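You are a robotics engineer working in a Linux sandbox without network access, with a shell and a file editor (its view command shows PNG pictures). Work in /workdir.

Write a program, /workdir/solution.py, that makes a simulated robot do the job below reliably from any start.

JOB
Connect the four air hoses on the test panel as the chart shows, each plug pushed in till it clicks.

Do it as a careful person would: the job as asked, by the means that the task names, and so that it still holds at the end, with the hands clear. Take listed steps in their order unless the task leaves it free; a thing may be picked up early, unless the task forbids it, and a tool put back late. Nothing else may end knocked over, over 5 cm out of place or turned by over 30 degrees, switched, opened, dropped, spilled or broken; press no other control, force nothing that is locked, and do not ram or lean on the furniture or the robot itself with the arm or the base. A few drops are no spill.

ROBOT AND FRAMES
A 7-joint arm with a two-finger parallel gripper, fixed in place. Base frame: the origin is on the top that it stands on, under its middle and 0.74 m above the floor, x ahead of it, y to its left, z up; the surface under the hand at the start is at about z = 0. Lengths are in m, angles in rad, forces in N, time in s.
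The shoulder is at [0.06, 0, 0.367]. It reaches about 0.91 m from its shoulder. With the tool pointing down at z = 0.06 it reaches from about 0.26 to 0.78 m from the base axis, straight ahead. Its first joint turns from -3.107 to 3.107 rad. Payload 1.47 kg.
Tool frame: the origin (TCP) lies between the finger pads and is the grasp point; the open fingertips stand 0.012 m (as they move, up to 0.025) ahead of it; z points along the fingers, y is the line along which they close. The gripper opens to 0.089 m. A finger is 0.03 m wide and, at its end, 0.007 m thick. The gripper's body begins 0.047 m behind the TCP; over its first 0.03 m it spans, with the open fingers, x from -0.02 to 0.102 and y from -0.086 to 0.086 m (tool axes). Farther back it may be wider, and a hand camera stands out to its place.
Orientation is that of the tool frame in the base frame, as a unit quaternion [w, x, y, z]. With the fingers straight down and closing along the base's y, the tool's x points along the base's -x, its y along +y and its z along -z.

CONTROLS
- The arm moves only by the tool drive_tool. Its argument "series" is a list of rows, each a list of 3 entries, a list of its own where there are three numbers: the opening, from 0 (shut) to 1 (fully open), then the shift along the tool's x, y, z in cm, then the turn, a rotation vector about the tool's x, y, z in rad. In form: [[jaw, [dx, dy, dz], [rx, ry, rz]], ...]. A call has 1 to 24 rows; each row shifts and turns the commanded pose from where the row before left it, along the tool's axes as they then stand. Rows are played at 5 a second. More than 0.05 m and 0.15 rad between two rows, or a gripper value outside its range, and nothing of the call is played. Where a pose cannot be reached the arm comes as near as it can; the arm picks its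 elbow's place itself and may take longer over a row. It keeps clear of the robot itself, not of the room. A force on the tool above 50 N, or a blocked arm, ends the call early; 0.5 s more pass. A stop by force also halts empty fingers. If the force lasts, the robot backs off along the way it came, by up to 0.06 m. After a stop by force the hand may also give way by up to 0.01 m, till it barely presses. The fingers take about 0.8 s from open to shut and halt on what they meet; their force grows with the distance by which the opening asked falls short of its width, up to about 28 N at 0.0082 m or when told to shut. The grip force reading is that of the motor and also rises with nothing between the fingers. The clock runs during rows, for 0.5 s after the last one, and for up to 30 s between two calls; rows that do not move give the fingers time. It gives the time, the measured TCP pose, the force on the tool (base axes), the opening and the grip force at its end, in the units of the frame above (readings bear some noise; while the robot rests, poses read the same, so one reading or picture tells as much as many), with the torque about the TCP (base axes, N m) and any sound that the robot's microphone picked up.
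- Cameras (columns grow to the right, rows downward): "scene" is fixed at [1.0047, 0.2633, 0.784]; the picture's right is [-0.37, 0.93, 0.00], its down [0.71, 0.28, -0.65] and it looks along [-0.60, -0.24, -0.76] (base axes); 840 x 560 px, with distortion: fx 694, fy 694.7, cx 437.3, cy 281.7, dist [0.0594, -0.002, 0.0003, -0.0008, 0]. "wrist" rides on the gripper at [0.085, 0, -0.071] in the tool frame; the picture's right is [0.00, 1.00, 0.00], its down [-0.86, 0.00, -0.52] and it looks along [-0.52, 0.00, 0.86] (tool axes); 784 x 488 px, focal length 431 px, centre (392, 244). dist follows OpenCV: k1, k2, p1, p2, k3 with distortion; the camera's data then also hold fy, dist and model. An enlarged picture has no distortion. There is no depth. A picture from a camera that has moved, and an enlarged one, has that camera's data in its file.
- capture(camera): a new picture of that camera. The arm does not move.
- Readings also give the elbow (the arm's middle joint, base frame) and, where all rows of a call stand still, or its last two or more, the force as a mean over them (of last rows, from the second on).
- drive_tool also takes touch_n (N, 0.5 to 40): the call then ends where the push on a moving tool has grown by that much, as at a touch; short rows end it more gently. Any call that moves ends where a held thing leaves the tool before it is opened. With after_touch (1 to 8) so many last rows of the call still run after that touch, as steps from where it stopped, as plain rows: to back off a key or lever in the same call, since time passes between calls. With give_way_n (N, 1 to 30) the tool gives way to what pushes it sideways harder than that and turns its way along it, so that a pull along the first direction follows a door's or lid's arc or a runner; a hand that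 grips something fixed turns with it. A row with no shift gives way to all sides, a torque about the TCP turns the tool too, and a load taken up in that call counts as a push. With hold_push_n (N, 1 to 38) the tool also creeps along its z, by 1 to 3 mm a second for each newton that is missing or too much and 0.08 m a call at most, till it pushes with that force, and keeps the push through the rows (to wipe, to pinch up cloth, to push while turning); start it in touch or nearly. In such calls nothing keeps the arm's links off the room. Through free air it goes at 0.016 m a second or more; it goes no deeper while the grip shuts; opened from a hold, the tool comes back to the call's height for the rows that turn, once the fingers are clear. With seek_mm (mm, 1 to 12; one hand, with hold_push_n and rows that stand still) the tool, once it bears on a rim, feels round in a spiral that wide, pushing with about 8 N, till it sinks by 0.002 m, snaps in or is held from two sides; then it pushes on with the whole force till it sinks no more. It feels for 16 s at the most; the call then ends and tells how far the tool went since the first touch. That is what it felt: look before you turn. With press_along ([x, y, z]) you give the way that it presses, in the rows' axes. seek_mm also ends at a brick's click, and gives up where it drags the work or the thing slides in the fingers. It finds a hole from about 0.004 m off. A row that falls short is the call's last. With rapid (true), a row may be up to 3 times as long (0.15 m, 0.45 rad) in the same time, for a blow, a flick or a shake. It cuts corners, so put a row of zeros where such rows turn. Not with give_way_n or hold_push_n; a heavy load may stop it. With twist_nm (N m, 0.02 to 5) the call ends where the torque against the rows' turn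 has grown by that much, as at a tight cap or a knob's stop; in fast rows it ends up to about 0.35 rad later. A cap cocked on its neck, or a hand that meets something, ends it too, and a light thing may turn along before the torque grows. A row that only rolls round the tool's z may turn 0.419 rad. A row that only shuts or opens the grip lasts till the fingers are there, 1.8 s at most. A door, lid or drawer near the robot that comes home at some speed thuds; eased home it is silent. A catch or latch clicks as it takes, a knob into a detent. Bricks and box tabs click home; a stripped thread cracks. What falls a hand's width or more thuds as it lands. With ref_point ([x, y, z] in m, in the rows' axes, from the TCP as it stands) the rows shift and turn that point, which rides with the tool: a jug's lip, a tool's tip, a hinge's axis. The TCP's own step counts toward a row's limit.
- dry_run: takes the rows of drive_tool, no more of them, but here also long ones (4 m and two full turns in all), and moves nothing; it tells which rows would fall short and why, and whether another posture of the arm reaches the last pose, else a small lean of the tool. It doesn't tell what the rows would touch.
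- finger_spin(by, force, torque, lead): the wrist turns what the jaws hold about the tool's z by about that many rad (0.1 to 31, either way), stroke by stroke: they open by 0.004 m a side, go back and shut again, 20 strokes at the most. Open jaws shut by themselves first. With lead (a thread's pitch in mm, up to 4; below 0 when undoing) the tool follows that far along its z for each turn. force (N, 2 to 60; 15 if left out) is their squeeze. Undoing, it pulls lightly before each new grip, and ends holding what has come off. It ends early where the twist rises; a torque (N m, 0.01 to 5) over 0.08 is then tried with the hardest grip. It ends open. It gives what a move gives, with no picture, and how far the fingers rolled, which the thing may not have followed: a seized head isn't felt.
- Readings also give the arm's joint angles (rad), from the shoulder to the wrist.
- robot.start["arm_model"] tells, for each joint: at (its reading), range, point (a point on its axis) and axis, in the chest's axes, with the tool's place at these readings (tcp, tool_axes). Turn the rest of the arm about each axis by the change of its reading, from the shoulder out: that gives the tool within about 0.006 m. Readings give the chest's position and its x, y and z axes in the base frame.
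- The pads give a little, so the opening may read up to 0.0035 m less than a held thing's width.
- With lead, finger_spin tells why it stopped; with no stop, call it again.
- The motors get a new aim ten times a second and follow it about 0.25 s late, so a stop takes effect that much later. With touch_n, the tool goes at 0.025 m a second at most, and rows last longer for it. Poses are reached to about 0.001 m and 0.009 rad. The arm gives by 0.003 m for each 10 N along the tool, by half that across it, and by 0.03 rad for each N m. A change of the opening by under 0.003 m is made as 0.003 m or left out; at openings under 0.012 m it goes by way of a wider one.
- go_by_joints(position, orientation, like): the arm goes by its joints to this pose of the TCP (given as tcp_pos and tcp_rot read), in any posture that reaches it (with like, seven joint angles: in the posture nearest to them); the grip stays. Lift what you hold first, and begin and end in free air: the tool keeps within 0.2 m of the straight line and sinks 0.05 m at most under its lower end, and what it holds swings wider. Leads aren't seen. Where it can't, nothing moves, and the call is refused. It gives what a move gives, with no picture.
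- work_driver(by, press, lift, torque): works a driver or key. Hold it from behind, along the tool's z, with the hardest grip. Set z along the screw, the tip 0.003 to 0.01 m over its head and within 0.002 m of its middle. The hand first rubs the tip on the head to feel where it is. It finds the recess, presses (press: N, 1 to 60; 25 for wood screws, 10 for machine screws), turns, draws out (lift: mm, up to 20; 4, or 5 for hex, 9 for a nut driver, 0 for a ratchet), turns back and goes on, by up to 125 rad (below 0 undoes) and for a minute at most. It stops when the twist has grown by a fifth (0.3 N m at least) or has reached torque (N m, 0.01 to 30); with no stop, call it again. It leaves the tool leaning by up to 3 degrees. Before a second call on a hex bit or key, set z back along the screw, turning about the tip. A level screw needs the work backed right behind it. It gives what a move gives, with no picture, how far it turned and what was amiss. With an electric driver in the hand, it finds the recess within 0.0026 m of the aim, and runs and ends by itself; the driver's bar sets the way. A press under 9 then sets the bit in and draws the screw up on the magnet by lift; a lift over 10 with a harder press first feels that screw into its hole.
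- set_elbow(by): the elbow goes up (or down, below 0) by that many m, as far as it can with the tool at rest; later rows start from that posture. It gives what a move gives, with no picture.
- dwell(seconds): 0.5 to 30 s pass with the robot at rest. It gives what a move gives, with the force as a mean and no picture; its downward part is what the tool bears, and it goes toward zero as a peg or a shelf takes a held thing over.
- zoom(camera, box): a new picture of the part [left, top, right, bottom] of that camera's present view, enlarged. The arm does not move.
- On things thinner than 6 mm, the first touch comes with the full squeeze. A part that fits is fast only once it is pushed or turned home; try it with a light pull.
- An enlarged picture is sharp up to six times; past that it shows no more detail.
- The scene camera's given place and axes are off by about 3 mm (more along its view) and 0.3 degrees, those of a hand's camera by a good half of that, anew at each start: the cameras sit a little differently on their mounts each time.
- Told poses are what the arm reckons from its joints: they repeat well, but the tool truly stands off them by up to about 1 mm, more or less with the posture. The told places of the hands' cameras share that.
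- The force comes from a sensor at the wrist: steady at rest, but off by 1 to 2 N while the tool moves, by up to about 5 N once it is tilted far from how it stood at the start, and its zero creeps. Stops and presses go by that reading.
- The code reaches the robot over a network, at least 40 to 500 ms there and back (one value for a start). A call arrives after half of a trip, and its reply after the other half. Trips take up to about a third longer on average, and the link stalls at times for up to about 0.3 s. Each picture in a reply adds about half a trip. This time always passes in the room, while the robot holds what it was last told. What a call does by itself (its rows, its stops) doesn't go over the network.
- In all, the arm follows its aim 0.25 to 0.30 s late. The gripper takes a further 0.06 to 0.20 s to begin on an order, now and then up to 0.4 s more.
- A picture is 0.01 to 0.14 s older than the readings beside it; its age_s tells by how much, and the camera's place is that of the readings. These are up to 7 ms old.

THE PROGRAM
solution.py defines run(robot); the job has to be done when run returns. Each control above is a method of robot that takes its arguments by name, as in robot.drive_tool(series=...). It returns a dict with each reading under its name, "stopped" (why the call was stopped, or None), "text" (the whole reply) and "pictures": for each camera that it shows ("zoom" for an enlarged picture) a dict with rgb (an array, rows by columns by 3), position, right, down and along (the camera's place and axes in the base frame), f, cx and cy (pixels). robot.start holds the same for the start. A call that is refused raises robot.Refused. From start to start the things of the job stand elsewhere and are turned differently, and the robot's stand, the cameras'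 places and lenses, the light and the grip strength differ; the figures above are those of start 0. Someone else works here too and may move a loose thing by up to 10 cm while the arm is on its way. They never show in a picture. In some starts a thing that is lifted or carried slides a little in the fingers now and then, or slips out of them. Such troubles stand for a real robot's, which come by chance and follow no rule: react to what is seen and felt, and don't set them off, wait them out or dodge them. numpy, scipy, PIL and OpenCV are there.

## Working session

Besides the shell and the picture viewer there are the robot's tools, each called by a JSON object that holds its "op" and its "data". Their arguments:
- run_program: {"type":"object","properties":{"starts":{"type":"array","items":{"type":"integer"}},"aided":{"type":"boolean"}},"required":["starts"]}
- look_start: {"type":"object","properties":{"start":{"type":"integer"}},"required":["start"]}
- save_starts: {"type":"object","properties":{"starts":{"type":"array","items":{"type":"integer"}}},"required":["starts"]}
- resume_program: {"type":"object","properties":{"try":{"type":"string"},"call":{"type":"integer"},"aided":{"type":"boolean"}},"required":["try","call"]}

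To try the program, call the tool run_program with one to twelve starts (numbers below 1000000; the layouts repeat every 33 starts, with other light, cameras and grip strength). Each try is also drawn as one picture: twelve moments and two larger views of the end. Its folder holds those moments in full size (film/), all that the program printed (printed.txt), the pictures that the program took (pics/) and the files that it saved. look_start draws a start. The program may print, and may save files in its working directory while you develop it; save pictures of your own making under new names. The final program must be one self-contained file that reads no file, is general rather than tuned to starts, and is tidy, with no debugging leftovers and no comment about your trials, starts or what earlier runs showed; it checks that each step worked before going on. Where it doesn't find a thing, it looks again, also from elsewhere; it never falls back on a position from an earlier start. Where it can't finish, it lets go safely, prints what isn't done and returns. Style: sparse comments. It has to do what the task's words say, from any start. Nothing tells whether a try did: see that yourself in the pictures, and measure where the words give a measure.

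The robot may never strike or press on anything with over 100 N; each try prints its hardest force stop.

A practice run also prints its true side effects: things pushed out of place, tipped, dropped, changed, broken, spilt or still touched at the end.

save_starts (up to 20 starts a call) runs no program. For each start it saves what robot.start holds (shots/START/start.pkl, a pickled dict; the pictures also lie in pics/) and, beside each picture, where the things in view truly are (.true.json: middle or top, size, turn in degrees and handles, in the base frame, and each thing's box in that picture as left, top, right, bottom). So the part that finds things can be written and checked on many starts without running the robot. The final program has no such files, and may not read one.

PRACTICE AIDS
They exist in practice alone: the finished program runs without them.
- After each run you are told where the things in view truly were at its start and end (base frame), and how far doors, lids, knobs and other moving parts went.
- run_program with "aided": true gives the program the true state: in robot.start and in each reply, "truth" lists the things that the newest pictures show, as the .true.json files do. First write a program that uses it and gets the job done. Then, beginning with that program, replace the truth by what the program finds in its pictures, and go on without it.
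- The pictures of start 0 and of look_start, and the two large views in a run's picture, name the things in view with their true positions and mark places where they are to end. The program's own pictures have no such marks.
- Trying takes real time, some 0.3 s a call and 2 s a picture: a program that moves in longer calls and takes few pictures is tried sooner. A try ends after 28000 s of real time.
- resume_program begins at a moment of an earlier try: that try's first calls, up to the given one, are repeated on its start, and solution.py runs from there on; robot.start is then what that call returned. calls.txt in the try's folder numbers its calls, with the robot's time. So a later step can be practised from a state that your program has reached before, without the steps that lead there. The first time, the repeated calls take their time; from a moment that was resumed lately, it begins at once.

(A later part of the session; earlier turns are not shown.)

{"op": "run_program", "data": {"starts": [19,20,21,22,23], "aided": true}}

```text
start 19: the program ran to its end; ended at 523 s after 439 calls; force stops 0; side effects: none; picture: runs/015_start19/film.png
truly, at the start (base frame, m): blue air hose middle [0.57, 0.308, 0.012]; blue hose plug middle [0.798, 0.307, 0.016], turned -90.0 degrees; blue hose plug middle [0.342, 0.309, 0.016], turned -90.0 degrees; red air hose middle [0.57, 0.226, 0.012]; red hose plug middle [0.798, 0.225, 0.016], turned -90.0 degrees; red hose plug middle [0.342, 0.227, 0.016], turned -90.0 degrees; yellow air hose middle [0.57, 0.349, 0.012]; yellow hose plug middle [0.798, 0.348, 0.016], turned -90.0 degrees; yellow hose plug middle [0.343, 0.35, 0.016], turned -90.0 degrees; green air hose middle [0.57, 0.267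, 0.012]; green hose plug middle [0.798, 0.266, 0.016], turned -90.0 degrees; green hose plug middle [0.342, 0.268, 0.016], turned -90.0 degrees; hose board middle [0.57, 0.293, 0.005], turned 180.0 degrees
truly, at the end (base frame, m): blue air hose middle [0.629, 0.072, 0.135]; blue hose plug middle [0.772, 0.101, 0.052], turned -3.0 degrees; blue hose plug middle [0.513, 0.12, 0.052], turned 96.0 degrees; red air hose middle [0.633, 0.04, 0.105]; red hose plug middle [0.734, 0.104, 0.052], turned -48.0 degrees; red hose plug middle [0.583, 0.115, 0.052], turned 19.0 degrees; yellow air hose middle [0.568, 0.077, 0.136]; yellow hose plug middle [0.421, 0.127, 0.052], turned -41.0 degrees; yellow hose plug middle [0.697, 0.106, 0.052], turned 75.0 degrees; green air hose middle [0.581, 0.062, 0.114]; green hose plug middle [0.659, 0.109, 0.052], turned -28.0 degrees; green hose plug middle [0.459, 0.124, 0.052], turned 110.0 degrees; hose board middle [0.57, 0.293, 0.005], turned 180.0 degrees; air test panel middle [0.595, 0.088, 0.021], turned 176.0 degrees; hose chart middle [0.522, -0.15, 0.133], turned 167.0 degrees
seated 8 {'TESTDROP': 2, 'Trying': 3, 'HEARD': 2, 'short': 1}
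All four hoses are connected.

start 20: the program ran to its end; ended at 446 s after 389 calls; force stops 0; side effects: none; picture: runs/015_start20/film.png
truly, at the start (base frame, m): blue air hose middle [0.542, 0.252, 0.012]; blue hose plug middle [0.769, 0.257, 0.016], turned -89.0 degrees; blue hose plug middle [0.314, 0.248, 0.016], turned -89.0 degrees; red air hose middle [0.543, 0.17, 0.012]; red hose plug middle [0.771, 0.175, 0.016], turned -89.0 degrees; red hose plug middle [0.316, 0.166, 0.016], turned -89.0 degrees; yellow air hose middle [0.541, 0.293, 0.012]; yellow hose plug middle [0.768, 0.298, 0.016], turned -89.0 degrees; yellow hose plug middle [0.313, 0.289, 0.016], turned -89.0 degrees; green air hose middle [0.542, 0.211, 0.012]; green hose plug middle [0.77, 0.216, 0.016], turned -89.0 degrees; green hose plug middle [0.315, 0.207, 0.016], turned -89.0 degrees; hose board middle [0.542, 0.237, 0.005], turned -179.0 degrees
truly, at the end (base frame, m): blue air hose middle [0.619, 0.069, 0.1]; blue hose plug middle [0.732, 0.073, 0.052], turned -10.0 degrees; blue hose plug middle [0.472, 0.065, 0.052], turned 115.0 degrees; red air hose middle [0.611, -0.003, 0.117]; red hose plug middle [0.694, 0.072, 0.052], turned -66.0 degrees; red hose plug middle [0.542, 0.067, 0.052], turned 114.0 degrees; yellow air hose middle [0.508, 0.029, 0.135]; yellow hose plug middle [0.656, 0.071, 0.052], turned -66.0 degrees; yellow hose plug middle [0.38, 0.063, 0.052], turned 68.0 degrees; green air hose middle [0.547, 0.01, 0.088]; green hose plug middle [0.618, 0.07, 0.052], turned -21.0 degrees; green hose plug middle [0.418, 0.063, 0.053], turned 115.0 degrees; hose board middle [0.542, 0.237, 0.005], turned -179.0 degrees; air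 test panel middle [0.557, 0.042, 0.021], turned -178.0 degrees; hose chart middle [0.654, -0.184, 0.133], turned -179.0 degrees
seated 8 {'TESTDROP': 2, 'Trying': 2, 'HEARD': 2, 'try 1 0': 1}
All four hoses are connected.

start 21: the program ran to its end; ended at 365 s after 340 calls; force stops 0; side effects: none; picture: runs/015_start21/film.png
truly, at the start (base frame, m): blue air hose middle [0.538, 0.143, 0.012]; blue hose plug middle [0.766, 0.134, 0.016], turned -92.0 degrees; blue hose plug middle [0.311, 0.151, 0.016], turned -92.0 degrees; red air hose middle [0.535, 0.061, 0.012]; red hose plug middle [0.763, 0.052, 0.016], turned -92.0 degrees; red hose plug middle [0.308, 0.069, 0.016], turned -92.0 degrees; yellow air hose middle [0.54, 0.184, 0.012]; yellow hose plug middle [0.767, 0.175, 0.016], turned -92.0 degrees; yellow hose plug middle [0.312, 0.192, 0.016], turned -92.0 degrees; green air hose middle [0.537, 0.102, 0.012]; green hose plug middle [0.764, 0.093, 0.016], turned -92.0 degrees; green hose plug middle [0.309, 0.11, 0.016], turned -92.0 degrees; air test panel middle [0.565, -0.071, 0.021], turned 175.0 degrees; hose board middle [0.538, 0.128, 0.005], turned 178.0 degrees; hose chart middle [0.607, -0.275, 0.133], turned -179.0 degrees
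truly, at the end (base frame, m): blue air hose middle [0.631, -0.05, 0.105]; blue hose plug middle [0.742, -0.06, 0.052], turned -28.0 degrees; blue hose plug middle [0.483, -0.038, 0.052], turned 109.0 degrees; red air hose middle [0.603, -0.11, 0.133]; red hose plug middle [0.705, -0.057, 0.052], turned -71.0 degrees; red hose plug middle [0.553, -0.044, 0.052], turned 64.0 degrees; yellow air hose middle [0.515, -0.077, 0.137]; yellow hose plug middle [0.667, -0.054, 0.052], turned -72.0 degrees; yellow hose plug middle [0.391, -0.031, 0.052], turned 63.0 degrees; green air hose middle [0.512, -0.099, 0.132]; green hose plug middle [0.629, -0.05, 0.052], turned -71.0 degrees; green hose plug middle [0.429, -0.034, 0.052], turned 63.0 degrees; hose board middle [0.538, 0.128, 0.005], turned 178.0 degrees; air test panel middle [0.565, -0.071, 0.021], turned 175.0 degrees
seated 8 {}
All four hoses are connected.

start 22: the program ran to its end; ended at 494 s after 434 calls; force stops 0; side effects: none; picture: runs/015_start22/film.png
truly, at the start (base frame, m): blue air hose middle [0.533, 0.13, 0.012]; blue hose plug middle [0.761, 0.124, 0.016], turned -91.0 degrees; blue hose plug middle [0.305, 0.136, 0.016], turned -91.0 degrees; red air hose middle [0.531, 0.048, 0.012]; red hose plug middle [0.759, 0.042, 0.016], turned -91.0 degrees; red hose plug middle [0.303, 0.054, 0.016], turned -91.0 degrees; yellow air hose middle [0.534, 0.171, 0.012]; yellow hose plug middle [0.762, 0.165, 0.016], turned -91.0 degrees; yellow hose plug middle [0.306, 0.177, 0.016], turned -91.0 degrees; green air hose middle [0.532, 0.089, 0.012]; green hose plug middle [0.76, 0.083, 0.016], turned -91.0 degrees; green hose plug middle [0.304, 0.095, 0.016],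 turned -91.0 degrees; hose chart middle [0.531, -0.313, 0.133], turned -172.0 degrees; air test panel middle [0.506, -0.089, 0.021], turned 179.0 degrees
truly, at the end (base frame, m): blue air hose middle [0.57, -0.064, 0.102]; blue hose plug middle [0.682, -0.066, 0.052], turned -23.0 degrees; blue hose plug middle [0.422, -0.061, 0.053], turned 113.0 degrees; red air hose middle [0.547, -0.136, 0.109]; red hose plug middle [0.644, -0.066, 0.053], turned -67.0 degrees; red hose plug middle [0.492, -0.063, 0.052], turned 67.0 degrees; yellow air hose middle [0.456, -0.095, 0.141]; yellow hose plug middle [0.606, -0.065, 0.052], turned -69.0 degrees; yellow hose plug middle [0.33, -0.06, 0.053], turned 67.0 degrees; green air hose middle [0.5, -0.082, 0.076]; green hose plug middle [0.568, -0.064, 0.052], turned -23.0 degrees; green hose plug middle [0.368, -0.061, 0.052], turned 113.0 degrees; hose board middle [0.533, 0.115, 0.005], turned 179.0 degrees; air test panel middle [0.506, -0.089, 0.021], turned 179.0 degrees; hose chart middle [0.531, -0.313, 0.133], turned -172.0 degrees
seated 8 {'TESTDROP': 3, 'Trying': 4, 'HEARD': 3}
All four hoses are connected.

start 23: the program ran to its end; ended at 462 s after 416 calls; force stops 0; side effects: none; picture: runs/015_start23/film.png
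truly, at the start (base frame, m): blue air hose middle [0.546, 0.225, 0.012]; blue hose plug middle [0.774, 0.222, 0.016], turned -91.0 degrees; blue hose plug middle [0.318, 0.227, 0.016], turned -91.0 degrees; red air hose middle [0.545, 0.143, 0.012]; red hose plug middle [0.773, 0.14, 0.016], turned -91.0 degrees; red hose plug middle [0.317, 0.145, 0.016], turned -91.0 degrees; yellow air hose middle [0.547, 0.266, 0.012]; yellow hose plug middle [0.774, 0.263, 0.016], turned -91.0 degrees; yellow hose plug middle [0.319, 0.268, 0.016], turned -91.0 degrees; green air hose middle [0.546, 0.184, 0.012]; green hose plug middle [0.773, 0.181, 0.016], turned -91.0 degrees; green hose plug middle [0.318, 0.186, 0.016], turned -91.0 degrees; air test panel middle [0.593, 0.026, 0.021], turned -177.0 degrees; hose board middle [0.546, 0.21, 0.005], turned 179.0 degrees; hose chart middle [0.672, -0.205, 0.133], turned 178.0 degrees
truly, at the end (base frame, m): blue air hose middle [0.656, 0.054, 0.101]; blue hose plug middle [0.768, 0.06, 0.052], turned -8.0 degrees; blue hose plug middle [0.508, 0.047, 0.052], turned 114.0 degrees; red air hose middle [0.642, -0.001, 0.145]; red hose plug middle [0.73, 0.058, 0.052], turned -53.0 degrees; red hose plug middle [0.578, 0.051, 0.052], turned 70.0 degrees; yellow air hose middle [0.545, 0.018, 0.142]; yellow hose plug middle [0.692, 0.056, 0.052], turned -65.0 degrees; yellow hose plug middle [0.416, 0.043, 0.052], turned 71.0 degrees; green air hose middle [0.563, -0.002, 0.143]; green hose plug middle [0.654, 0.055, 0.052], turned -66.0 degrees; green hose plug middle [0.454, 0.045, 0.052], turned 164.0 degrees; air test panel middle [0.593, 0.026, 0.021], turned -177.0 degrees; hose board middle [0.546, 0.21, 0.005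], turned 179.0 degrees; hose chart middle [0.672, -0.205, 0.133], turned 178.0 degrees
seated 8 {'TESTDROP': 3, 'Trying': 3, 'HEARD': 2}
All four hoses are connected.
```

```bash
cd /workdir && cat build.py && python build.py final && python -m py_compile solution.py && wc solution.py && sed -n 1,330p solution.py
```

```text
import sys,re
src=''.join(open(f'/workdir/src/{n}.py').read() for n in ('p1','p2','p3'))
if 'final' in sys.argv:
    out=[]
    for l in src.split('\n'):
        if l.endswith('#D'): continue
        if '  #R ' in l: l=re.match(' *',l).group()+l.split('  #R ')[1]
        out.append(l)
    src=re.sub(r'\n\n\n+(    def)',r'\n\n\1','\n'.join(out))
else:
    src+=open('/workdir/src/spy.py').read()
    for a in sys.argv[1:]: src+='\n'+open(f'/workdir/src/{a}.py').read()
open('/workdir/solution.py','w').write(src); compile(src,'s','exec'); print(len(src.split('\n')),'lines')
1170 lines
 1169  7008 56620 solution.py
"""Connects the four air hoses on the test panel as the chart shows."""
from contextlib import suppress
from itertools import permutations, product

import cv2
import numpy as np
from scipy.ndimage import gaussian_filter1d, map_coordinates
from scipy.optimize import least_squares
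from scipy.spatial.transform import Rotation

UP = np.array([0.0, 0.0, 1.0])
COLOURS = ("red", "green", "blue", "yellow")

# Panel: its ports along the row, the height of their faces and the radius of their brass rings.
PORTS = dict(zip("1234ABCD", (-0.176, -0.138, -0.1, -0.062, 0.014, 0.084, 0.138, 0.176)))
PORT_Z, RING_R = 0.042, 0.00793
COILS = ((-0.156, -0.076, -0.02), (-0.081, -0.076, -0.02))
# Plate, blocks, valves, jaws and the room left for the chart: (along, along, front, front, top).
PANEL_BOXES = ((-0.21, 0.21, -0.087, 0.033, 0.010), (-0.196, 0.195, -0.02, 0.026, 0.042),
               (-0.18, -0.056, -0.09, 0.0, 0.038), (0.117, 0.195, -0.075, 0.0, 0.042),
               (-0.42, 0.42, -0.6, -0.115, 0.08), (-0.42, 0.42, -0.6, -0.16, 0.27))
STAND_BOX = (-0.3, 0.14, -0.135, 0.215, 0.10)
BOARD_Z = 0.009

# Plug, measured along its axis from the back of its coloured grip.
GRIP_LEN, TIP, PLUG_R = 0.022, 0.040, 0.007
GRIP_RIMS = ((0.0, 0.0055), (0.002, 0.0069), (GRIP_LEN, 0.0071))

# Hand: the fingers lean against the plug's axis, so that a plug taken lying flat can be stood
# upright. Their lowest corner reaches DIP past the axis, HOLD_AT from the back of the grip.
LEAN, HOLD_AT, DIP = np.radians(42), 0.006, 0.0055
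FULL_GAP, FINGER_HALF, FINGER_TIP = 0.089, 0.015, 0.024
CAMERA = np.array([0.085, 0.0, -0.0713])
CAMERA_AXES = np.array([[0.0, 1.0, 0.0], [-0.856, 0.0, -0.517], [-0.517, 0.0, 0.856]])
FOCAL, PICTURE = 431.3, np.array([784, 488])
# Outline of an open finger in the wrist picture (pixels from its middle), and its distance.
FINGER_EDGES = np.array([[(-240.6, 115.3), (-213.1, 75.6)], [(-207.0, 71.5), (-189.7, 71.5)],
                         [(-176.4, 82.7), (-160.1, 143.9)], [(-160.1, 155.1), (-168.3, 180.6)]])
FINGER_DEPTH = 0.113


class Trouble(Exception):
    """A step did not work."""


class NotThere(Trouble):
    """A close look showed no plug where one seemed to be."""


def unit(v):
    v = np.asarray(v, float)
    return v / np.linalg.norm(v)


def heading(angle):
    return np.array([np.cos(angle), np.sin(angle), 0.0])


def turn(rotvec):
    return Rotation.from_rotvec(rotvec).as_matrix()


def rotvec(matrix):
    return Rotation.from_matrix(matrix).as_rotvec()


def frame(z, x):
    z = unit(z)
    x = unit(np.asarray(x, float) - z * (np.asarray(x, float) @ z))
    return np.column_stack([x, np.cross(z, x), z])


def hand_frame(nose, side, lean=LEAN):
    """Tool axes for a plug that points along nose, with the hand on the given side of it."""
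    return frame(nose, side) @ turn([0, -lean, 0])


def between(start, end, steps):
    """Poses along the straight way from start to end."""
    spin = rotvec(start[1].T @ end[1])
    return [(start[0] + t * (end[0] - start[0]), start[1] @ turn(t * spin))
            for t in np.linspace(0, 1, steps + 1)[1:]]


def hand_balls(gap):
    """Balls (x, y, z, radius) in the tool frame that trace the fingers, the body and the wrist."""
    finger = [(x, sign * (gap / 2 + y), z, r) for sign in (-1, 1) for x in (-0.0135, 0, 0.0135)
              for y, z, r in ((0.0015, 0.0225, 0.0015), (0.0055, 0.0225, 0.0015), (0.005, 0.011, 0.002),
                              (0.011, 0.0, 0.003), (0.012, -0.013, 0.004), (0.02, -0.028, 0.006))]
    body = [(x, y, -0.062, 0.015) for x in (-0.005, 0.025, 0.055, 0.087) for y in (-0.022, 0, 0.022)]
    links = [(0, sign * (0.028 + gap / 2), -0.055, 0.016) for sign in (-1, 1)]
    wrist = [(0, 0, z, 0.046) for z in (-0.12, -0.16, -0.2)] + [(0.07, 0, -0.1, 0.03)]
    return np.array(finger + body + links + wrist)


class Kinematics:
    """Forward and inverse kinematics for many joint vectors at once."""

    def __init__(self, model, chest):
        self.at = np.array(model["at"])
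        self.low, self.high = np.array(model["range"]).T
        self.points = np.array(model["point"]) + chest
        self.axes = np.array([unit(a) for a in model["axis"]])
        self.tcp = np.array(model["tcp"]) + chest
        self.tool = Rotation.from_matrix(np.array(model["tool_axes"]).T).as_matrix()
        self.cross = [np.cross(np.eye(3), a) for a in self.axes]

    def forward(self, q):
        n = len(q)
        rot, shift = np.tile(np.eye(3), (n, 1, 1)), np.zeros((n, 3))
        points, axes = np.empty((n, 7, 3)), np.empty((n, 7, 3))
        angle = (q - self.at)[:, :, None, None]
        sin, vers = np.sin(angle), 1 - np.cos(angle)
        for i, k in enumerate(self.cross):
            points[:, i] = rot @ self.points[i] + shift
            axes[:, i] = rot @ self.axes[i]
            rot = rot @ (np.eye(3) + sin[:, i] * k + vers[:, i] * (k @ k))
            shift = points[:, i] - rot @ self.points[i]
        return rot @ self.tcp + shift, rot @ self.tool, points, axes

    def room(self, q):
        return np.minimum(q - self.low, self.high - q)

    def solve(self, pos, rot, q, steps, pull=0.1, margin=0.1):
        """Damped least squares; the spare freedom keeps the elbow up and joints off their ends."""
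        for step in range(steps):
            p, r, points, axes = self.forward(q)
            miss = np.hstack([pos - p, 0.3 * rotvec(rot @ r.transpose(0, 2, 1))])
            jac_t = np.concatenate([np.cross(axes, p[:, None] - points), 0.3 * axes], 2)
            jac = jac_t.transpose(0, 2, 1)
            room = self.room(q) - margin
            weighted = np.clip(room / 0.2, 0.05, 1)[:, :, None] * jac_t
            inverse = weighted @ np.linalg.inv(jac @ weighted + 2e-5 * np.eye(6))
            dq = (inverse @ miss[:, :, None])[:, :, 0]
            if step < steps - 6:
                wish = 0.5 * np.sign(self.low + self.high - 2 * q) * np.clip(0.45 - room, 0, 1)
                wish[:, 2] -= pull * q[:, 2]
                dq += wish - (inverse @ (jac @ wish[:, :, None]))[:, :, 0]
            dq *= np.minimum(1, 0.4 / (1e-9 + np.abs(dq).max(1, keepdims=True)))
            q = np.clip(q + dq, self.low + margin, self.high - margin)
        return q, np.linalg.norm(miss, axis=1)

    def strain(self, q):
        return (q[:, 2] ** 2 + 8 * (np.clip(0.5 - self.room(q), 0, 1) ** 2).sum(1)
                + 0.1 * q[:, 4] ** 2 + 5 * np.clip(0.75 - q[:, 3], 0, 1) ** 2)

    def postures(self, pos, rot):
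        """Joint vectors that reach the pose, the easiest first."""
        bearing = np.arctan2(pos[1], pos[0])
        wrists = ((0, 1), (-1.3, 0.8), (1.3, 0.8), (0, -0.6), (1.3, -0.6), (-1.3, -0.6))
        seeds = np.array([[bearing - 0.6 * swing, 0.7, swing, 1.7, q5, q6, q7]
                          for swing in (-0.4, 0.4) for q5, q6 in wrists for q7 in (-2.3, 0, 2.3)])
        q, miss = self.solve(pos, rot, seeds, 45)
        q = q[(miss < 5e-4) & (np.abs(q[:, 2]) < 1.3) & (np.abs(q[:, 0]) < 1.8)]
        return q[np.argsort(self.strain(q))]

    def follow(self, q, poses):
        """Carries postures through a row of poses; gives the worst strain on the way too."""
        worst = np.zeros(len(q))
        for pos, rot in poses:
            new, miss = self.solve(pos, rot, q, 9, 0.05)
            jump = np.abs(new - q).max(1)
            worst = np.maximum(worst, self.strain(new) + 1e3 * (miss > 2e-3) + 3 * np.clip(jump - 0.5, 0, 9))
            q = new
        return q, worst


class Arm:
    """Moves the robot and keeps track of its commanded and measured pose."""

    def __init__(self, robot):
        self.robot = robot
        self.kin = Kinematics(robot.start["arm_model"], np.array(robot.start["chest position"]))
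        self.jaw = float(np.clip(robot.start["finger_gap"] / FULL_GAP, 0, 1))
        self.heard = ""
        self.mount, self.cast = np.zeros(3), np.zeros(2)
        self.read(robot.start)
        self.aim = (self.pos, self.rot)

    def read(self, reply):
        """Takes in a reply; tells whether its call ran to the end."""
        w, x, y, z = reply["tcp_rot"]
        self.pos, self.rot = np.array(reply["tcp_pos"]), Rotation.from_quat([x, y, z, w]).as_matrix()
        self.joints = np.array(reply["joint angles"])
        self.force, self.gap = np.array(reply["force"]), reply["finger_gap"]
        self.heard += str(reply.get("heard", ""))
        if reply["stopped"]:
            self.aim = (self.pos, self.rot)
        return not reply["stopped"]

    def drive(self, poses, step=0.035, **options):
        """Runs the commanded pose straight through the poses; tells whether nothing stopped it."""
        rows = []
        for pos, rot in poses:
            shift, spin = pos - self.aim[0], rotvec(self.aim[1].T @ rot)
            n = int(max(1, np.ceil(np.linalg.norm(shift) / step), np.ceil(np.linalg.norm(spin) / 0.11)))
            rows += [[self.jaw, (100 * shift / n @ self.aim[1] @ turn(spin * i / n)).tolist(), (spin / n).tolist()]
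                     for i in range(n)]
            self.aim = (pos, rot)
        return all(self.read(self.robot.drive_tool(series=rows[i:i + 24], **options))
                   for i in range(0, len(rows), 24))

    def go(self, *poses, **options):
        """A move through free air; tells whether the tool got to the last pose."""
        if not self.drive(poses, **options):
            return False
        pos, rot = poses[-1]
        if np.linalg.norm(self.pos - pos) < 0.007 and np.linalg.norm(rotvec(self.rot.T @ rot)) < 0.05:
            return True
        self.aim = (self.pos, self.rot)
        return False

    def settle(self):
        for _ in range(6):
            pos = self.pos
            if not self.drive([self.aim]) or np.linalg.norm(self.pos - pos) < 0.0005:
                break

    def shift(self, by, **options):
        return self.drive([(self.aim[0] + by, self.aim[1])], **options)

    def open_to(self, gap):
        self.jaw = float(np.clip(gap / FULL_GAP, 0, 1))
        self.drive([self.aim])

    def by_joints(self, pos, rot, joints):
        x, y, z, w = Rotation.from_matrix(rot).as_quat().tolist()
        try:
            reply = self.robot.go_by_joints(position=pos.tolist(), orientation=[w, x, y, z], like=joints.tolist())
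        except self.robot.Refused:
            return False
        self.aim = (pos, rot)
        return self.read(reply)

    def look(self):
        return View(self.robot.capture(camera="wrist")["pictures"]["wrist"], self.mount, self.cast)

    def look_closely(self, point, size):
        """An enlarged picture that spans about size metres, top to bottom, round a point."""
        seen = CAMERA_AXES @ ((point - self.pos) @ self.rot - CAMERA) - self.mount
        depth = max(seen[2], 0.05)
        half = PICTURE * np.clip(size * FOCAL / depth / PICTURE[1], 1 / 6, 0.95) / 2
        middle = np.clip(PICTURE / 2 + FOCAL * seen[:2] / depth, half, PICTURE - half)
        box = [int(round(b)) for b in (*(middle - half), *(middle + half))]
        return View(self.robot.zoom(camera="wrist", box=box)["pictures"]["zoom"], self.mount, self.cast)


class View:
    """A picture with its camera, and its colours as brightness-free log ratios."""

    def __init__(self, picture, mount=(0, 0, 0), cast=(0, 0)):
        self.axes = np.array([picture[k] for k in ("right", "down", "along")], float)
        self.origin = np.array(picture["position"], float) + mount @ self.axes
        self.f, self.centre = picture["f"], np.array([picture["cx"], picture["cy"]], float)
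        rgb = np.asarray(picture["rgb"], np.float32)
        self.size = np.array(rgb.shape[1::-1])
        self.rgb = cv2.GaussianBlur(rgb, (0, 0), 0.6 if self.f < 700 else 1.0)
        self.light = self.rgb.mean(2)
        log = np.log(self.rgb + 6)
        self.rg = log[..., 0] - log[..., 1] - float(cast[0])
        self.bg = log[..., 2] - log[..., 1] - float(cast[1])

    def project(self, points):
        d = (np.asarray(points) - self.origin) @ self.axes.T
        return self.centre + self.f * d[..., :2] / np.maximum(d[..., 2:], 1e-3)

    def rays(self, pixels):
        return (np.asarray(pixels) - self.centre) / self.f @ self.axes[:2] + self.axes[2]

    def on_level(self, pixels, z):
        d = self.rays(pixels)
        return self.origin + d * (z - self.origin[2]) / np.minimum(d[..., 2:], -1e-3)

    def scale(self, point):
        """Pixels to the metre at a point."""
        return self.f / ((point - self.origin) @ self.axes[2])

    def shows(self, points, margin=0):
        pixels = self.project(points)
        return ((pixels >= margin) & (pixels < self.size - margin)).all(-1)

    def sample(self, image, points):
        u, v = np.moveaxis(self.project(points) - 0.5, -1, 0)
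        return map_coordinates(image, [v, u], order=1, mode="nearest", output=np.float32)

    def tint(self, colour):
        """How strongly each pixel shows a hose's colour; about 1 on a plug, 0 on grey."""
        rg, bg = self.rg, self.bg
        if colour == "red":
            return np.minimum(rg, rg + bg) / 1.05
        if colour == "green":
            return np.minimum(-rg / 0.8, -bg / 0.5)
        if colour == "blue":
            return np.minimum(bg / 0.6, (bg - rg) / 1.1)
        return np.minimum((-bg - 0.3) / 1.05, (-bg - 1.6 * np.abs(rg - 0.15)) / 1.2)


def level_grid(centre, half_x, half_y, step):
    xs, ys = np.arange(-half_x, half_x + step / 2, step), np.arange(-half_y, half_y + step / 2, step)
    return centre + np.stack(np.broadcast_arrays(xs, ys[:, None], 0.0), -1)


def ring_response(view, grid, step):
    """High where a brass ring with a colourless middle and surround is centred."""
    brass = np.clip(view.sample(-view.bg, grid), 0, 1.2) * view.shows(grid)
    n = int(1.6 * RING_R / step)
    y, x = np.mgrid[-n:n + 1, -n:n + 1] * step
    r, sector = np.hypot(x, y) / RING_R, (np.arctan2(y, x) % (2 * np.pi) // (np.pi / 2)).astype(int)

    def mean(zone):
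        return cv2.filter2D(brass, -1, (zone / zone.sum()).astype(np.float32))

    ring, outer = (r > 0.62) & (r < 0.98), (r > 1.12) & (r < 1.45)
    inner = mean(r < 0.45)
    return np.mean([mean(ring & (sector == k)) - np.maximum(inner, mean(outer & (sector == k)))
                    for k in range(4)], 0)


class Panel:
    """The row of ports: along runs from port 1 to port D, front towards the labels' side."""

    def __init__(self, centre, angle):
        self.centre, self.along = centre, heading(angle)
        self.front = np.cross(self.along, UP)

    def port(self, name):
        return self.centre + PORTS[name] * self.along

    def local(self, points):
        return (np.asarray(points) - self.centre) @ np.column_stack([self.along, self.front, UP])
```

```bash
cd /workdir && sed -n 330,750p solution.py
```

```text
        return (np.asarray(points) - self.centre) @ np.column_stack([self.along, self.front, UP])


def find_panel(view, names=tuple(PORTS)):
    """Looks for the pattern of the named ports' rings anywhere in the picture."""
    step = 0.001
    grid = level_grid(view.on_level(view.centre, PORT_Z), 0.45, 0.35, step)
    response = ring_response(view, grid, step)
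    peak = (response == cv2.dilate(response, np.ones((9, 9)))) & (response > 0.06)
    order = np.argsort(-response[peak])[:40]
    rings, strength = grid[peak][order, :2], np.minimum(response[peak][order], 0.25)
    offsets = np.array([PORTS[n] for n in names])
    best, fit = 0, None
    for i, j in permutations(range(len(rings)), 2):
        span = np.linalg.norm(rings[j] - rings[i])
        along = (rings[j] - rings[i]) / span
        for a, _ in np.argwhere(np.abs(offsets - offsets[:, None] - span) < 0.003):
            miss = np.linalg.norm(rings[i] + np.outer(offsets - offsets[a], along)[:, None] - rings, axis=2)
            hit, which = miss.min(1) < 0.0035, miss.argmin(1)
            if hit.sum() >= max(4, len(names) - 1) and strength[which[hit]].sum() > best:
                best, fit = strength[which[hit]].sum(), (offsets[hit], rings[which[hit]])
    if fit is None:
        return None
    along, centre = np.polyfit(*fit, 1)
    return Panel(np.append(centre, PORT_Z), np.arctan2(along[1], along[0]))


def colour_cast(view):
    """The camera's cast, from the chart's paper: the brightest large thing in view."""
    paper = view.light > np.percentile(view.light, 88)
    return np.clip([np.median(view.rg[paper]) - 0.025, np.median(view.bg[paper]) + 0.07], -0.2, 0.2)


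def chart_dots(view):
    """Black dots from which a coloured line rises: their pixels and the lines' colours."""
    paper = cv2.dilate(view.light, np.ones((31, 31)))
    ink = (view.light < 0.42 * paper) & (np.abs(view.rg) < 0.4) & (np.abs(view.bg) < 0.45) & (paper > 60)
    depth = cv2.distanceTransform(ink.astype(np.uint8), cv2.DIST_L2, 5)
    tints = np.array([view.tint(c) for c in COLOURS])
    rise = unit(view.axes[:2] @ UP)
    across = np.array([-rise[1], rise[0]])
    dots = []
    for v, u in np.argwhere((depth == cv2.dilate(depth, np.ones((9, 9)))) & (depth > 2.5) & (depth < 16)):
        r, spot = depth[v, u], np.array([u, v], float)
        if any(np.linalg.norm(spot - d[0]) < 2 * r for d in dots):
            continue
        line = spot + r * (np.linspace(1.7, 3.2, 5)[:, None, None] * rise + np.linspace(-1, 1, 15)[:, None] * across)
        score = [map_coordinates(t, line.T[::-1], order=1).max(0).min() for t in tints]
        if max(score) > 0.25:
            dots.append((spot, COLOURS[np.argmax(score)]))
    return dots


def read_chart(view):
    """The chart draws the ports as a row of dots, spaced as on the panel, and joins them in colour."""
    dots = chart_dots(view)
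    spots = np.array([d[0] for d in dots])
    offsets = np.array(list(PORTS.values()))
    share = (offsets - offsets[0]) / np.ptp(offsets)
    for i, j in permutations(range(len(dots)), 2):
        span = np.linalg.norm(spots[j] - spots[i])
        for slant in np.linspace(-0.4, 0.4, 17) if span > 120 else ():
            t = share * (1 + slant) / (1 + slant * share)
            miss = np.linalg.norm(spots[i] + np.outer(t, spots[j] - spots[i])[:, None] - spots, axis=2)
            colours = [dots[k][1] for k in miss.argmin(1)]
            if miss.min(1).max() < 0.016 * span and all(colours.count(c) == 2 for c in COLOURS):
                return dict(zip(PORTS, colours))
    return None


def locate_port(view, guess):
    """Fits the port's ring to its outline, whose size gives the distance; None if it is not seen."""
    step = 0.0004
    grid = level_grid(guess, 0.026, 0.026, step)
    response = ring_response(view, grid, step) * (np.linalg.norm(grid - guess, axis=2) < 0.014)
    if response.max() < 0.08:
        return None
    centre = grid.reshape(-1, 3)[response.argmax()]
    spokes = np.array([heading(a) for a in np.linspace(0, 2 * np.pi, 60, endpoint=False)])
    radii = RING_R + np.arange(-0.002, 0.002, 0.00004)
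    points = centre + spokes[:, None] * radii[:, None]
    brass = view.sample(view.rgb[..., 0] - view.rgb[..., 2], points) / view.sample(view.light, points).mean()
    fall = -gaussian_filter1d(brass, 5, axis=1, order=1, mode="nearest")
    seen = (fall.max(1) > 0.008) & (fall.argmax(1) % (len(radii) - 1) > 0)
    rays = points[np.arange(len(spokes)), fall.argmax(1)][seen] - view.origin

    def miss(middle):
        rim = view.origin + rays * (middle[2] - view.origin[2]) / rays[:, 2:]
        return np.append(np.linalg.norm(rim - middle, axis=1) - RING_R, 0.02 * (middle[2] - guess[2]))

    for loss, width in (("soft_l1", 3e-4), ("cauchy", 1e-4)):
        centre = least_squares(miss, centre, loss=loss, f_scale=width, x_scale=1e-3).x
    return centre if (np.abs(miss(centre)) < 2e-4).sum() >= 36 and abs(centre[2] - PORT_Z) < 0.006 else None


def is_empty(view, guess):
    """Whether a port shows its whole ring and the dark hole in it."""
    centre = locate_port(view, guess)
    if centre is None:
        return False
    spokes = np.array([heading(a) for a in np.linspace(0, 2 * np.pi, 36, endpoint=False)])
    band, hole = centre + 0.78 * RING_R * spokes, centre + 0.001 * spokes
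    return (np.mean(view.sample(-view.bg, band) > 0.3) > 0.75 and np.median(view.sample(-view.bg, hole)) < 0.3
            and np.median(view.sample(view.light, hole)) < np.median(view.sample(view.light, band)))


class Plug:
    """A plug's place: the back of its grip, and the way its nose points."""

    def __init__(self, back, nose):
        self.back, self.nose = back, nose

    def at(self, s):
        return self.back + np.multiply.outer(s, self.nose)

    @property
    def middle(self):
        return self.at(GRIP_LEN / 2)

    def in_tool(self, pos, rot):
        return Plug((self.back - pos) @ rot, self.nose @ rot)

    def in_base(self, pos, rot):
        return Plug(pos + rot @ self.back, rot @ self.nose)


def thick_parts(view, colour, level, radius=0.0034):
    """Labels the patches of a colour that are thicker than a hose at the given height."""
    pixels = np.indices(view.size).T
    scale = view.f * np.clip(-view.rays(pixels)[..., 2], 0.3, None) / (view.origin[2] - level)
    tint = cv2.GaussianBlur(view.tint(colour), (0, 0), 0.7)
    glow = tint * view.light
    mask = ((tint > 0.52) & (glow > 0.35 * cv2.dilate(glow, np.ones((5, 5))))).astype(np.uint8)
    core = cv2.distanceTransform(mask, cv2.DIST_L2, 5) > radius * scale + 1.0
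    near = cv2.distanceTransform((~core).astype(np.uint8), cv2.DIST_L2, 5) < 1.6 * radius * scale + 1.3
    return cv2.connectedComponentsWithStats(mask * near)


def hose_behind(view, tint, plug):
    """How much hose is seen where it should leave the plug."""
    across = unit(np.cross(plug.nose, plug.back - view.origin))
    points = plug.at(np.linspace(-0.010, -0.020, 6))[:, None] + np.linspace(-0.002, 0.002, 5)[:, None] * across
    return np.clip(view.sample(tint, points).max(1), 0, 0.7).mean() / 0.7


def spot_plugs(view, colour, level=0.012, radius=0.0034):
    """Rough places of all plugs of a colour, taken to lie flat at the given height."""
    _, _, stats, centres = thick_parts(view, colour, level, radius)
    tint, plugs = view.tint(colour), []
    for area, pixel in zip(stats[1:, cv2.CC_STAT_AREA], centres[1:] + 0.5):
        middle = view.on_level(pixel, level)
        if not 0.3 < area / (2 * PLUG_R * GRIP_LEN * view.scale(middle) ** 2) < 2.6:
            continue
        options = [Plug(middle - GRIP_LEN / 2 * heading(a), heading(a)) for a in np.radians(np.arange(0, 360, 7.5))]
        scores = [hose_behind(view, tint, p) + np.clip(view.sample(tint, p.at(np.array([0.001, 0.023]))), 0, 1).mean()
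                  for p in options]
        plugs.append(options[np.argmax(scores)])
    return plugs


def grip_outline(view, plug):
    """Pixels on the rims of the coloured grip, as far as they face the camera."""
    toward = frame(plug.nose, view.origin - plug.middle)
    angles = np.linspace(-np.pi / 2, np.pi / 2, 25)
    arc = np.outer(np.cos(angles), toward[:, 0]) + np.outer(np.sin(angles), toward[:, 1])
    return view.project(np.vstack([plug.at(s) + r * arc for s, r in GRIP_RIMS]))


def fit_plug(views, colour, guess):
    """Fits a plug to the outline of its grip in two or more views; None if it is not there."""
    angles = np.linspace(0, 2 * np.pi, 36, endpoint=False)
    normals = np.array([np.cos(angles), np.sin(angles)])
    extents, lines = [], []
    for view in views:
        scale = view.scale(guess.middle)
        count, labels, stats, centres = thick_parts(view, colour, guess.middle[2])
        away = np.linalg.norm(centres[1:] - view.project(guess.middle), axis=1) / scale
        if count < 2 or away.min() > 0.035:
            return None
        near = np.linalg.norm(centres[1:] - centres[1 + away.argmin()], axis=1) / scale < 0.018
        pixels = np.argwhere(np.isin(labels, 1 + np.flatnonzero(near)))[:, ::-1] + 0.5
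        extents.append((pixels @ normals).max(0) + 0.5)
        lines.append(unit(view.rays(pixels.mean(0))))
    across = [np.eye(3) - np.outer(d, d) for d in lines]
    middle = np.linalg.solve(sum(across), sum(a @ v.origin for a, v in zip(across, views)))

    def place(x):
        nose = np.cos(x[4]) * heading(x[3]) + np.sin(x[4]) * UP
        return Plug(x[:3] - GRIP_LEN / 2 * nose, nose)

    def miss(x):
        return np.concatenate([((grip_outline(v, place(x)) @ normals).max(0) - e) / v.scale(middle)
                               for v, e in zip(views, extents)] + [[3e-4 * x[4]]])

    tints = [v.tint(colour) for v in views]
    yaw = np.arctan2(guess.nose[1], guess.nose[0])
    fits = [least_squares(miss, [*middle, yaw + swing, pitch], loss="soft_l1", f_scale=3e-4,
                          x_scale=[1e-3] * 3 + [0.1] * 2, max_nfev=25)
            for swing, pitch in ((0, 0), (np.pi, 0), (1.5, 0.1), (0, -0.7), (np.pi, -0.7))]
    fit = min(fits, key=lambda f: np.abs(f.fun).mean() - 1e-3 * np.mean(
        [hose_behind(v, t, place(f.x)) for v, t in zip(views, tints)]))
    plug = place(fit.x)
    return plug if np.abs(fit.fun).mean() < 0.0012 and -0.004 < plug.middle[2] < 0.15 else None


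def clutter(view, plug):
    """Balls (x, y, z, radius) for the other plugs and the hoses that lie round a plug."""
    level = max(plug.middle[2] - PLUG_R, 0) + 0.002
    grid = level_grid(np.append(plug.middle[:2], level), 0.05, 0.05, 0.001)
    coloured = np.max([view.sample(view.tint(c), grid) for c in COLOURS], 0) > 0.5
    pixels = view.project(grid) / view.scale(plug.middle)
    own = view.project(plug.at(np.linspace(-0.04, GRIP_LEN, 63))) / view.scale(plug.middle)
    width = np.where(np.arange(63) > 38, PLUG_R + 0.002, 0.006)
    foreign = (np.linalg.norm(pixels[:, :, None] - own, axis=3) > width).all(2)
    balls = [(*point, 0.0015) for point in grid[coloured & foreign & view.shows(grid)]]
    for other in (p for c in COLOURS for p in spot_plugs(view, c, plug.middle[2])):
        if np.linalg.norm(other.middle - plug.middle) > 0.01:
            balls += [(*other.at(s), PLUG_R if 0 < s < 0.03 else 0.003) for s in np.arange(-0.006, TIP, 0.004)]
    return np.array(balls)


def see_held(view, guess):
    """Measures the plug between the fingers from the two ends of its grip; None if it is not seen."""
    toward, across, nose = frame(guess.nose, view.origin - guess.middle).T
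    s = np.arange(-0.018, 0.040, 0.0001)
    line = guess.at(s) + PLUG_R * toward
    strip = line + np.linspace(-0.002, 0.002, 13)[:, None, None] * across
    least, most = (view.sample(image, strip).mean(0) for image in (view.rgb.min(2), view.rgb.max(2)))
    metal = (least + 1) / (most + 8)
    step = gaussian_filter1d(metal, 3, order=1, mode="nearest")
    back, front = np.meshgrid(np.arange(len(s)), np.arange(len(s)), indexing="ij")
    score = (step[front] - step[back]) * (np.abs(s[front] - s[back] - GRIP_LEN) < 0.0025)
    back, front = np.unravel_index(score.argmax(), score.shape)
    slope = gaussian_filter1d(least, 1.5, order=1, mode="nearest")
    ends = []
    for i, sign in ((back, -1), (front, 1)):
        near = np.clip(np.arange(i - 4, i + 5), 0, len(s) - 1)
        weight = np.clip(sign * slope[near], 1e-6, None) ** 2
        ends.append(weight @ line[near] / weight.sum())
    collar = metal[front + 8:front + 30]
    if not len(collar) or collar.mean() < np.median(metal[back:front]) + 0.15:
        return None
    sideways = np.arange(-0.011, 0.011, 0.0001)
    band = ends[1] - PLUG_R * toward + np.linspace(0.001, 0.002, 5)[:, None, None] * nose + sideways[:, None] * across
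    edge = gaussian_filter1d(view.sample(view.light, band).mean(0), 2, order=1, mode="nearest")
    left, right = sideways[np.argmax(edge * (sideways < -0.004))], sideways[np.argmin(edge * (sideways > 0.004))]
    offset = (left + right) / 2 if abs(right - left - 2 * PLUG_R) < 0.0012 else 0.0
    rays = np.column_stack([unit(e - view.origin) for e in ends])
    rear_r = GRIP_RIMS[0][1]
    reach = np.linalg.lstsq(rays * [-1, 1], GRIP_LEN * nose + (PLUG_R - rear_r) * toward, rcond=None)[0]
    plug = Plug(view.origin + reach[0] * rays[:, 0] - rear_r * toward + offset * across, nose)
    return plug


def colour_at(view, plug):
    """The hose colour that a plug's grip shows most."""
    points = plug.at(np.linspace(0.004, GRIP_LEN - 0.002, 12))
    return max(COLOURS, key=lambda colour: np.percentile(view.sample(view.tint(colour), points), 75))


def mount_error(views):
    """How far the wrist camera sits off its told place (camera axes), by the open fingers' outline."""
    light = np.log(np.max([v.light for v in views], 0) + 20)
    f, (cx, cy) = views[0].f, views[0].centre
    shifts = np.stack(np.meshgrid(*[np.arange(-28, 28, 0.5)] * 2), -1).reshape(-1, 1, 2)
    edges = FINGER_EDGES + (cx, cy)
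    middle, seen = edges.mean((0, 1)), []
    for image in (light, light[:, ::-1]):
        score = 0
        for a, b in edges:
            points, outward = np.linspace(a, b, 12) + shifts - 0.5, unit([b[1] - a[1], a[0] - b[0]])
            outside, inside = (map_coordinates(image, (points + d * outward).T[::-1], order=1) for d in (1, -1))
            score = score + np.minimum(outside - inside, 0.6).mean(0)
        seen.append((middle + shifts[score.argmax(), 0] - (cx, cy)) / f)
    (left, row_a), (right, row_b) = seen
    nominal = np.append(FINGER_EDGES.mean((0, 1)) / f, 1) * FINGER_DEPTH
    depth = 2 * nominal[0] / (left + right)
    error = nominal * (0, 1, 1) - depth * np.array([(left - right) / 2, (row_a + row_b) / 2, 1])
    return error if abs(row_a - row_b) * f < 5 and np.abs(error).max() < 0.009 else np.zeros(3)


def box_distance(x, y, z, boxes):
    x0, x1, y0, y1, top = np.array(boxes).T
    x, y, z = x[..., None], y[..., None], z[..., None]
    outside = np.stack([np.maximum(x0 - x, x - x1), np.maximum(y0 - y, y - y1), z - top])
    return (np.linalg.norm(np.maximum(outside, 0), axis=0) + np.minimum(outside.max(0), 0)).min(-1)


def camera_pose(target, direction, distance, down):
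    """The tool pose that puts the target in the middle of the wrist picture."""
    axes = frame(direction, down)
    rot = np.column_stack([-axes[:, 1], axes[:, 0], axes[:, 2]]) @ CAMERA_AXES
    rot = Rotation.from_matrix(rot).as_matrix()
    return target - distance * axes[:, 2] - rot @ CAMERA, rot


class Grasp:
    """One way to take a plug: the hand's lean and side, and where along the plug it closes."""

    def __init__(self, plug, side, lean, at, dip, gap):
        self.side, self.lean, self.at, self.gap = side, lean, at, gap
        self.rot = hand_frame(plug.nose, side, lean)
        corner = np.array([-FINGER_HALF * np.clip(3 * np.cos(lean), -1, 1), 0, FINGER_TIP])
        self.pos = plug.at(at) - dip * side - self.rot @ corner
        self.held = plug.in_tool(self.pos, self.rot)
        self.way_in = [(self.pos + offset, self.rot) for offset in (0.11 * UP, 0.02 * (side + UP / 4), 0 * UP)]
        self.lifted = (self.pos + 0.10 * UP - 0.025 * plug.nose * (1, 1, 0), self.rot)

    def pinches(self, balls):
        """How deep the given balls reach into the space that the fingers sweep."""
        if not len(balls):
            return 0.0
        x, y, z = ((balls[:, :3] - self.pos) @ self.rot).T
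        out = np.stack([np.abs(x) - FINGER_HALF, np.abs(y) - self.gap / 2 - np.where(z < 0.005, 0.014, 0.008),
                        z - FINGER_TIP])
        distance = np.linalg.norm(np.maximum(out, 0), axis=0) + np.minimum(out.max(0), 0)
        return max(0.0, (balls[:, 3] - distance).max())


class Job:
    def __init__(self, robot):
        self.arm = Arm(robot)
        self.kin = self.arm.kin
        self.panel, self.panel_in_doubt = None, False
        self.chart = {}
        self.seated = set()
        self.overview = None
        self.offsets = []

    # Getting about

    def clearance(self, poses, gap, floor=0.0):
        """The least room between the hand and the fixed things, over a row of poses."""
        balls = hand_balls(gap)
        points = np.array([pos + balls[:, :3] @ rot.T for pos, rot in poses])
        room = np.minimum(box_distance(*points.transpose(2, 0, 1), [STAND_BOX]), points[..., 2] - floor)
        if self.panel:
            plugs = [(PORTS[n] - PLUG_R, PORTS[n] + PLUG_R, -PLUG_R, PLUG_R, PORT_Z + TIP) for n in self.seated]
            along, front, _ = self.panel.local(points).transpose(2, 0, 1)
            room = np.minimum(room, box_distance(along, front, points[..., 2], [*PANEL_BOXES, *plugs]))
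        return (room - balls[:, 3]).min()

    def swing_is_clear(self, start, end):
        pos, rot, joints, _ = self.kin.forward(np.linspace(start, end, 14)[1:-1])
        if self.panel:
            arm = np.concatenate([joints[:, 3], (joints[:, 3] + joints[:, 4]) / 2, joints[:, 4]])
            along, front, _ = self.panel.local(arm).T
            if box_distance(along, front, arm[:, 2], PANEL_BOXES).min() < 0.07:
                return False
        return self.clearance(list(zip(pos, rot)), FULL_GAP) > 0.04

    def travel(self, pos, rot, joints=None):
        """Takes the empty hand to a pose high over the table."""
        arm = self.arm
        if joints is None:
            options = self.kin.postures(pos, rot)
            if not len(options):
                return False
            joints = options[np.argmin(self.kin.strain(options) + 0.03 * ((options - arm.joints) ** 2).sum(1))]
        if self.swing_is_clear(arm.joints, joints) and arm.by_joints(pos, rot, joints):
            return True
        way = np.linspace(arm.joints, joints, 4)[:3]
        way[:, 1:4] = 0.1, 0.0, 1.4
        for step in zip(*self.kin.forward(way)[:2], way):
            arm.by_joints(*step)
        return arm.by_joints(pos, rot, joints)

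    def look_from(self, pos, rot):
        """A wide picture from this pose or, if it is out of reach, from nearer the robot."""
        for share in (1, 0.92, 0.84, 0.75):
            if self.travel(pos * (share, share, 1), rot):
                break
        if self.arm.jaw < 1:
            self.arm.open_to(FULL_GAP)
        return self.arm.look()

    def rise(self, height=0.2):
        arm = self.arm
        if arm.pos[2] < height:
            arm.go((np.append(arm.pos[:2] * 0.97, height), arm.aim[1]))

    # Finding things

    def search_panel(self):
        """Finds the panel by its empty ports, and on the way how the camera sits on the hand."""
        arm, names, views = self.arm, [n for n in PORTS if n not in self.seated], []
        self.rise(0.38)
        for x, y in ((0.52, 0.09), (0.52, 0.25), (0.52, -0.06), (0.35, 0.1), (0.68, 0.1), (0.45, -0.25), (0.45, 0.4)):
            views.append(self.look_from(np.array([x, y, 0.38]), frame(-UP, (0, 1, 0))))
            panel = find_panel(views[-1], names)
            if panel:
                break
        else:
            raise Trouble("the panel was not found")
        self.panel = panel
        views.append(self.look_from(*camera_pose(panel.centre, -UP - 0.5 * panel.front, 0.33, -panel.front)))
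        arm.mount = mount_error(views)
        self.panel = find_panel(arm.look(), names) or panel

    def search_chart(self):
        panel = self.panel
        for along, distance in ((0, 0.44), (0.12, 0.36), (-0.12, 0.36), (0, 0.55), (0.25, 0.45), (-0.25, 0.45)):
            target = panel.centre + along * panel.along - 0.24 * panel.front + 0.15 * UP
            view = self.look_from(*camera_pose(target, -panel.front - 0.55 * UP, distance, UP))
            self.chart = read_chart(view) or read_chart(self.arm.look_closely(target - 0.03 * UP, 0.36))
            if self.chart:
                self.arm.cast = colour_cast(view)
                return
        raise Trouble("the chart could not be read")

    def overviews(self):
        panel = self.panel
        for along, front in ((0, 0.24), (-0.2, 0.22), (0.17, 0.24), (0, 0.38), (0, 0.06), (-0.3, 0.08), (0.25, 0.06)):
            pos = panel.centre + along * panel.along + front * panel.front + 0.39 * UP
            self.overview = self.look_from(pos, frame(-UP, panel.front))
            yield self.overview

    def loose_plugs(self, view, colour):
        """The plugs of a colour in a picture, without those in the panel and what only looks like one."""
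        panel = self.panel
        axes = np.array([panel.along, panel.front, UP])
```

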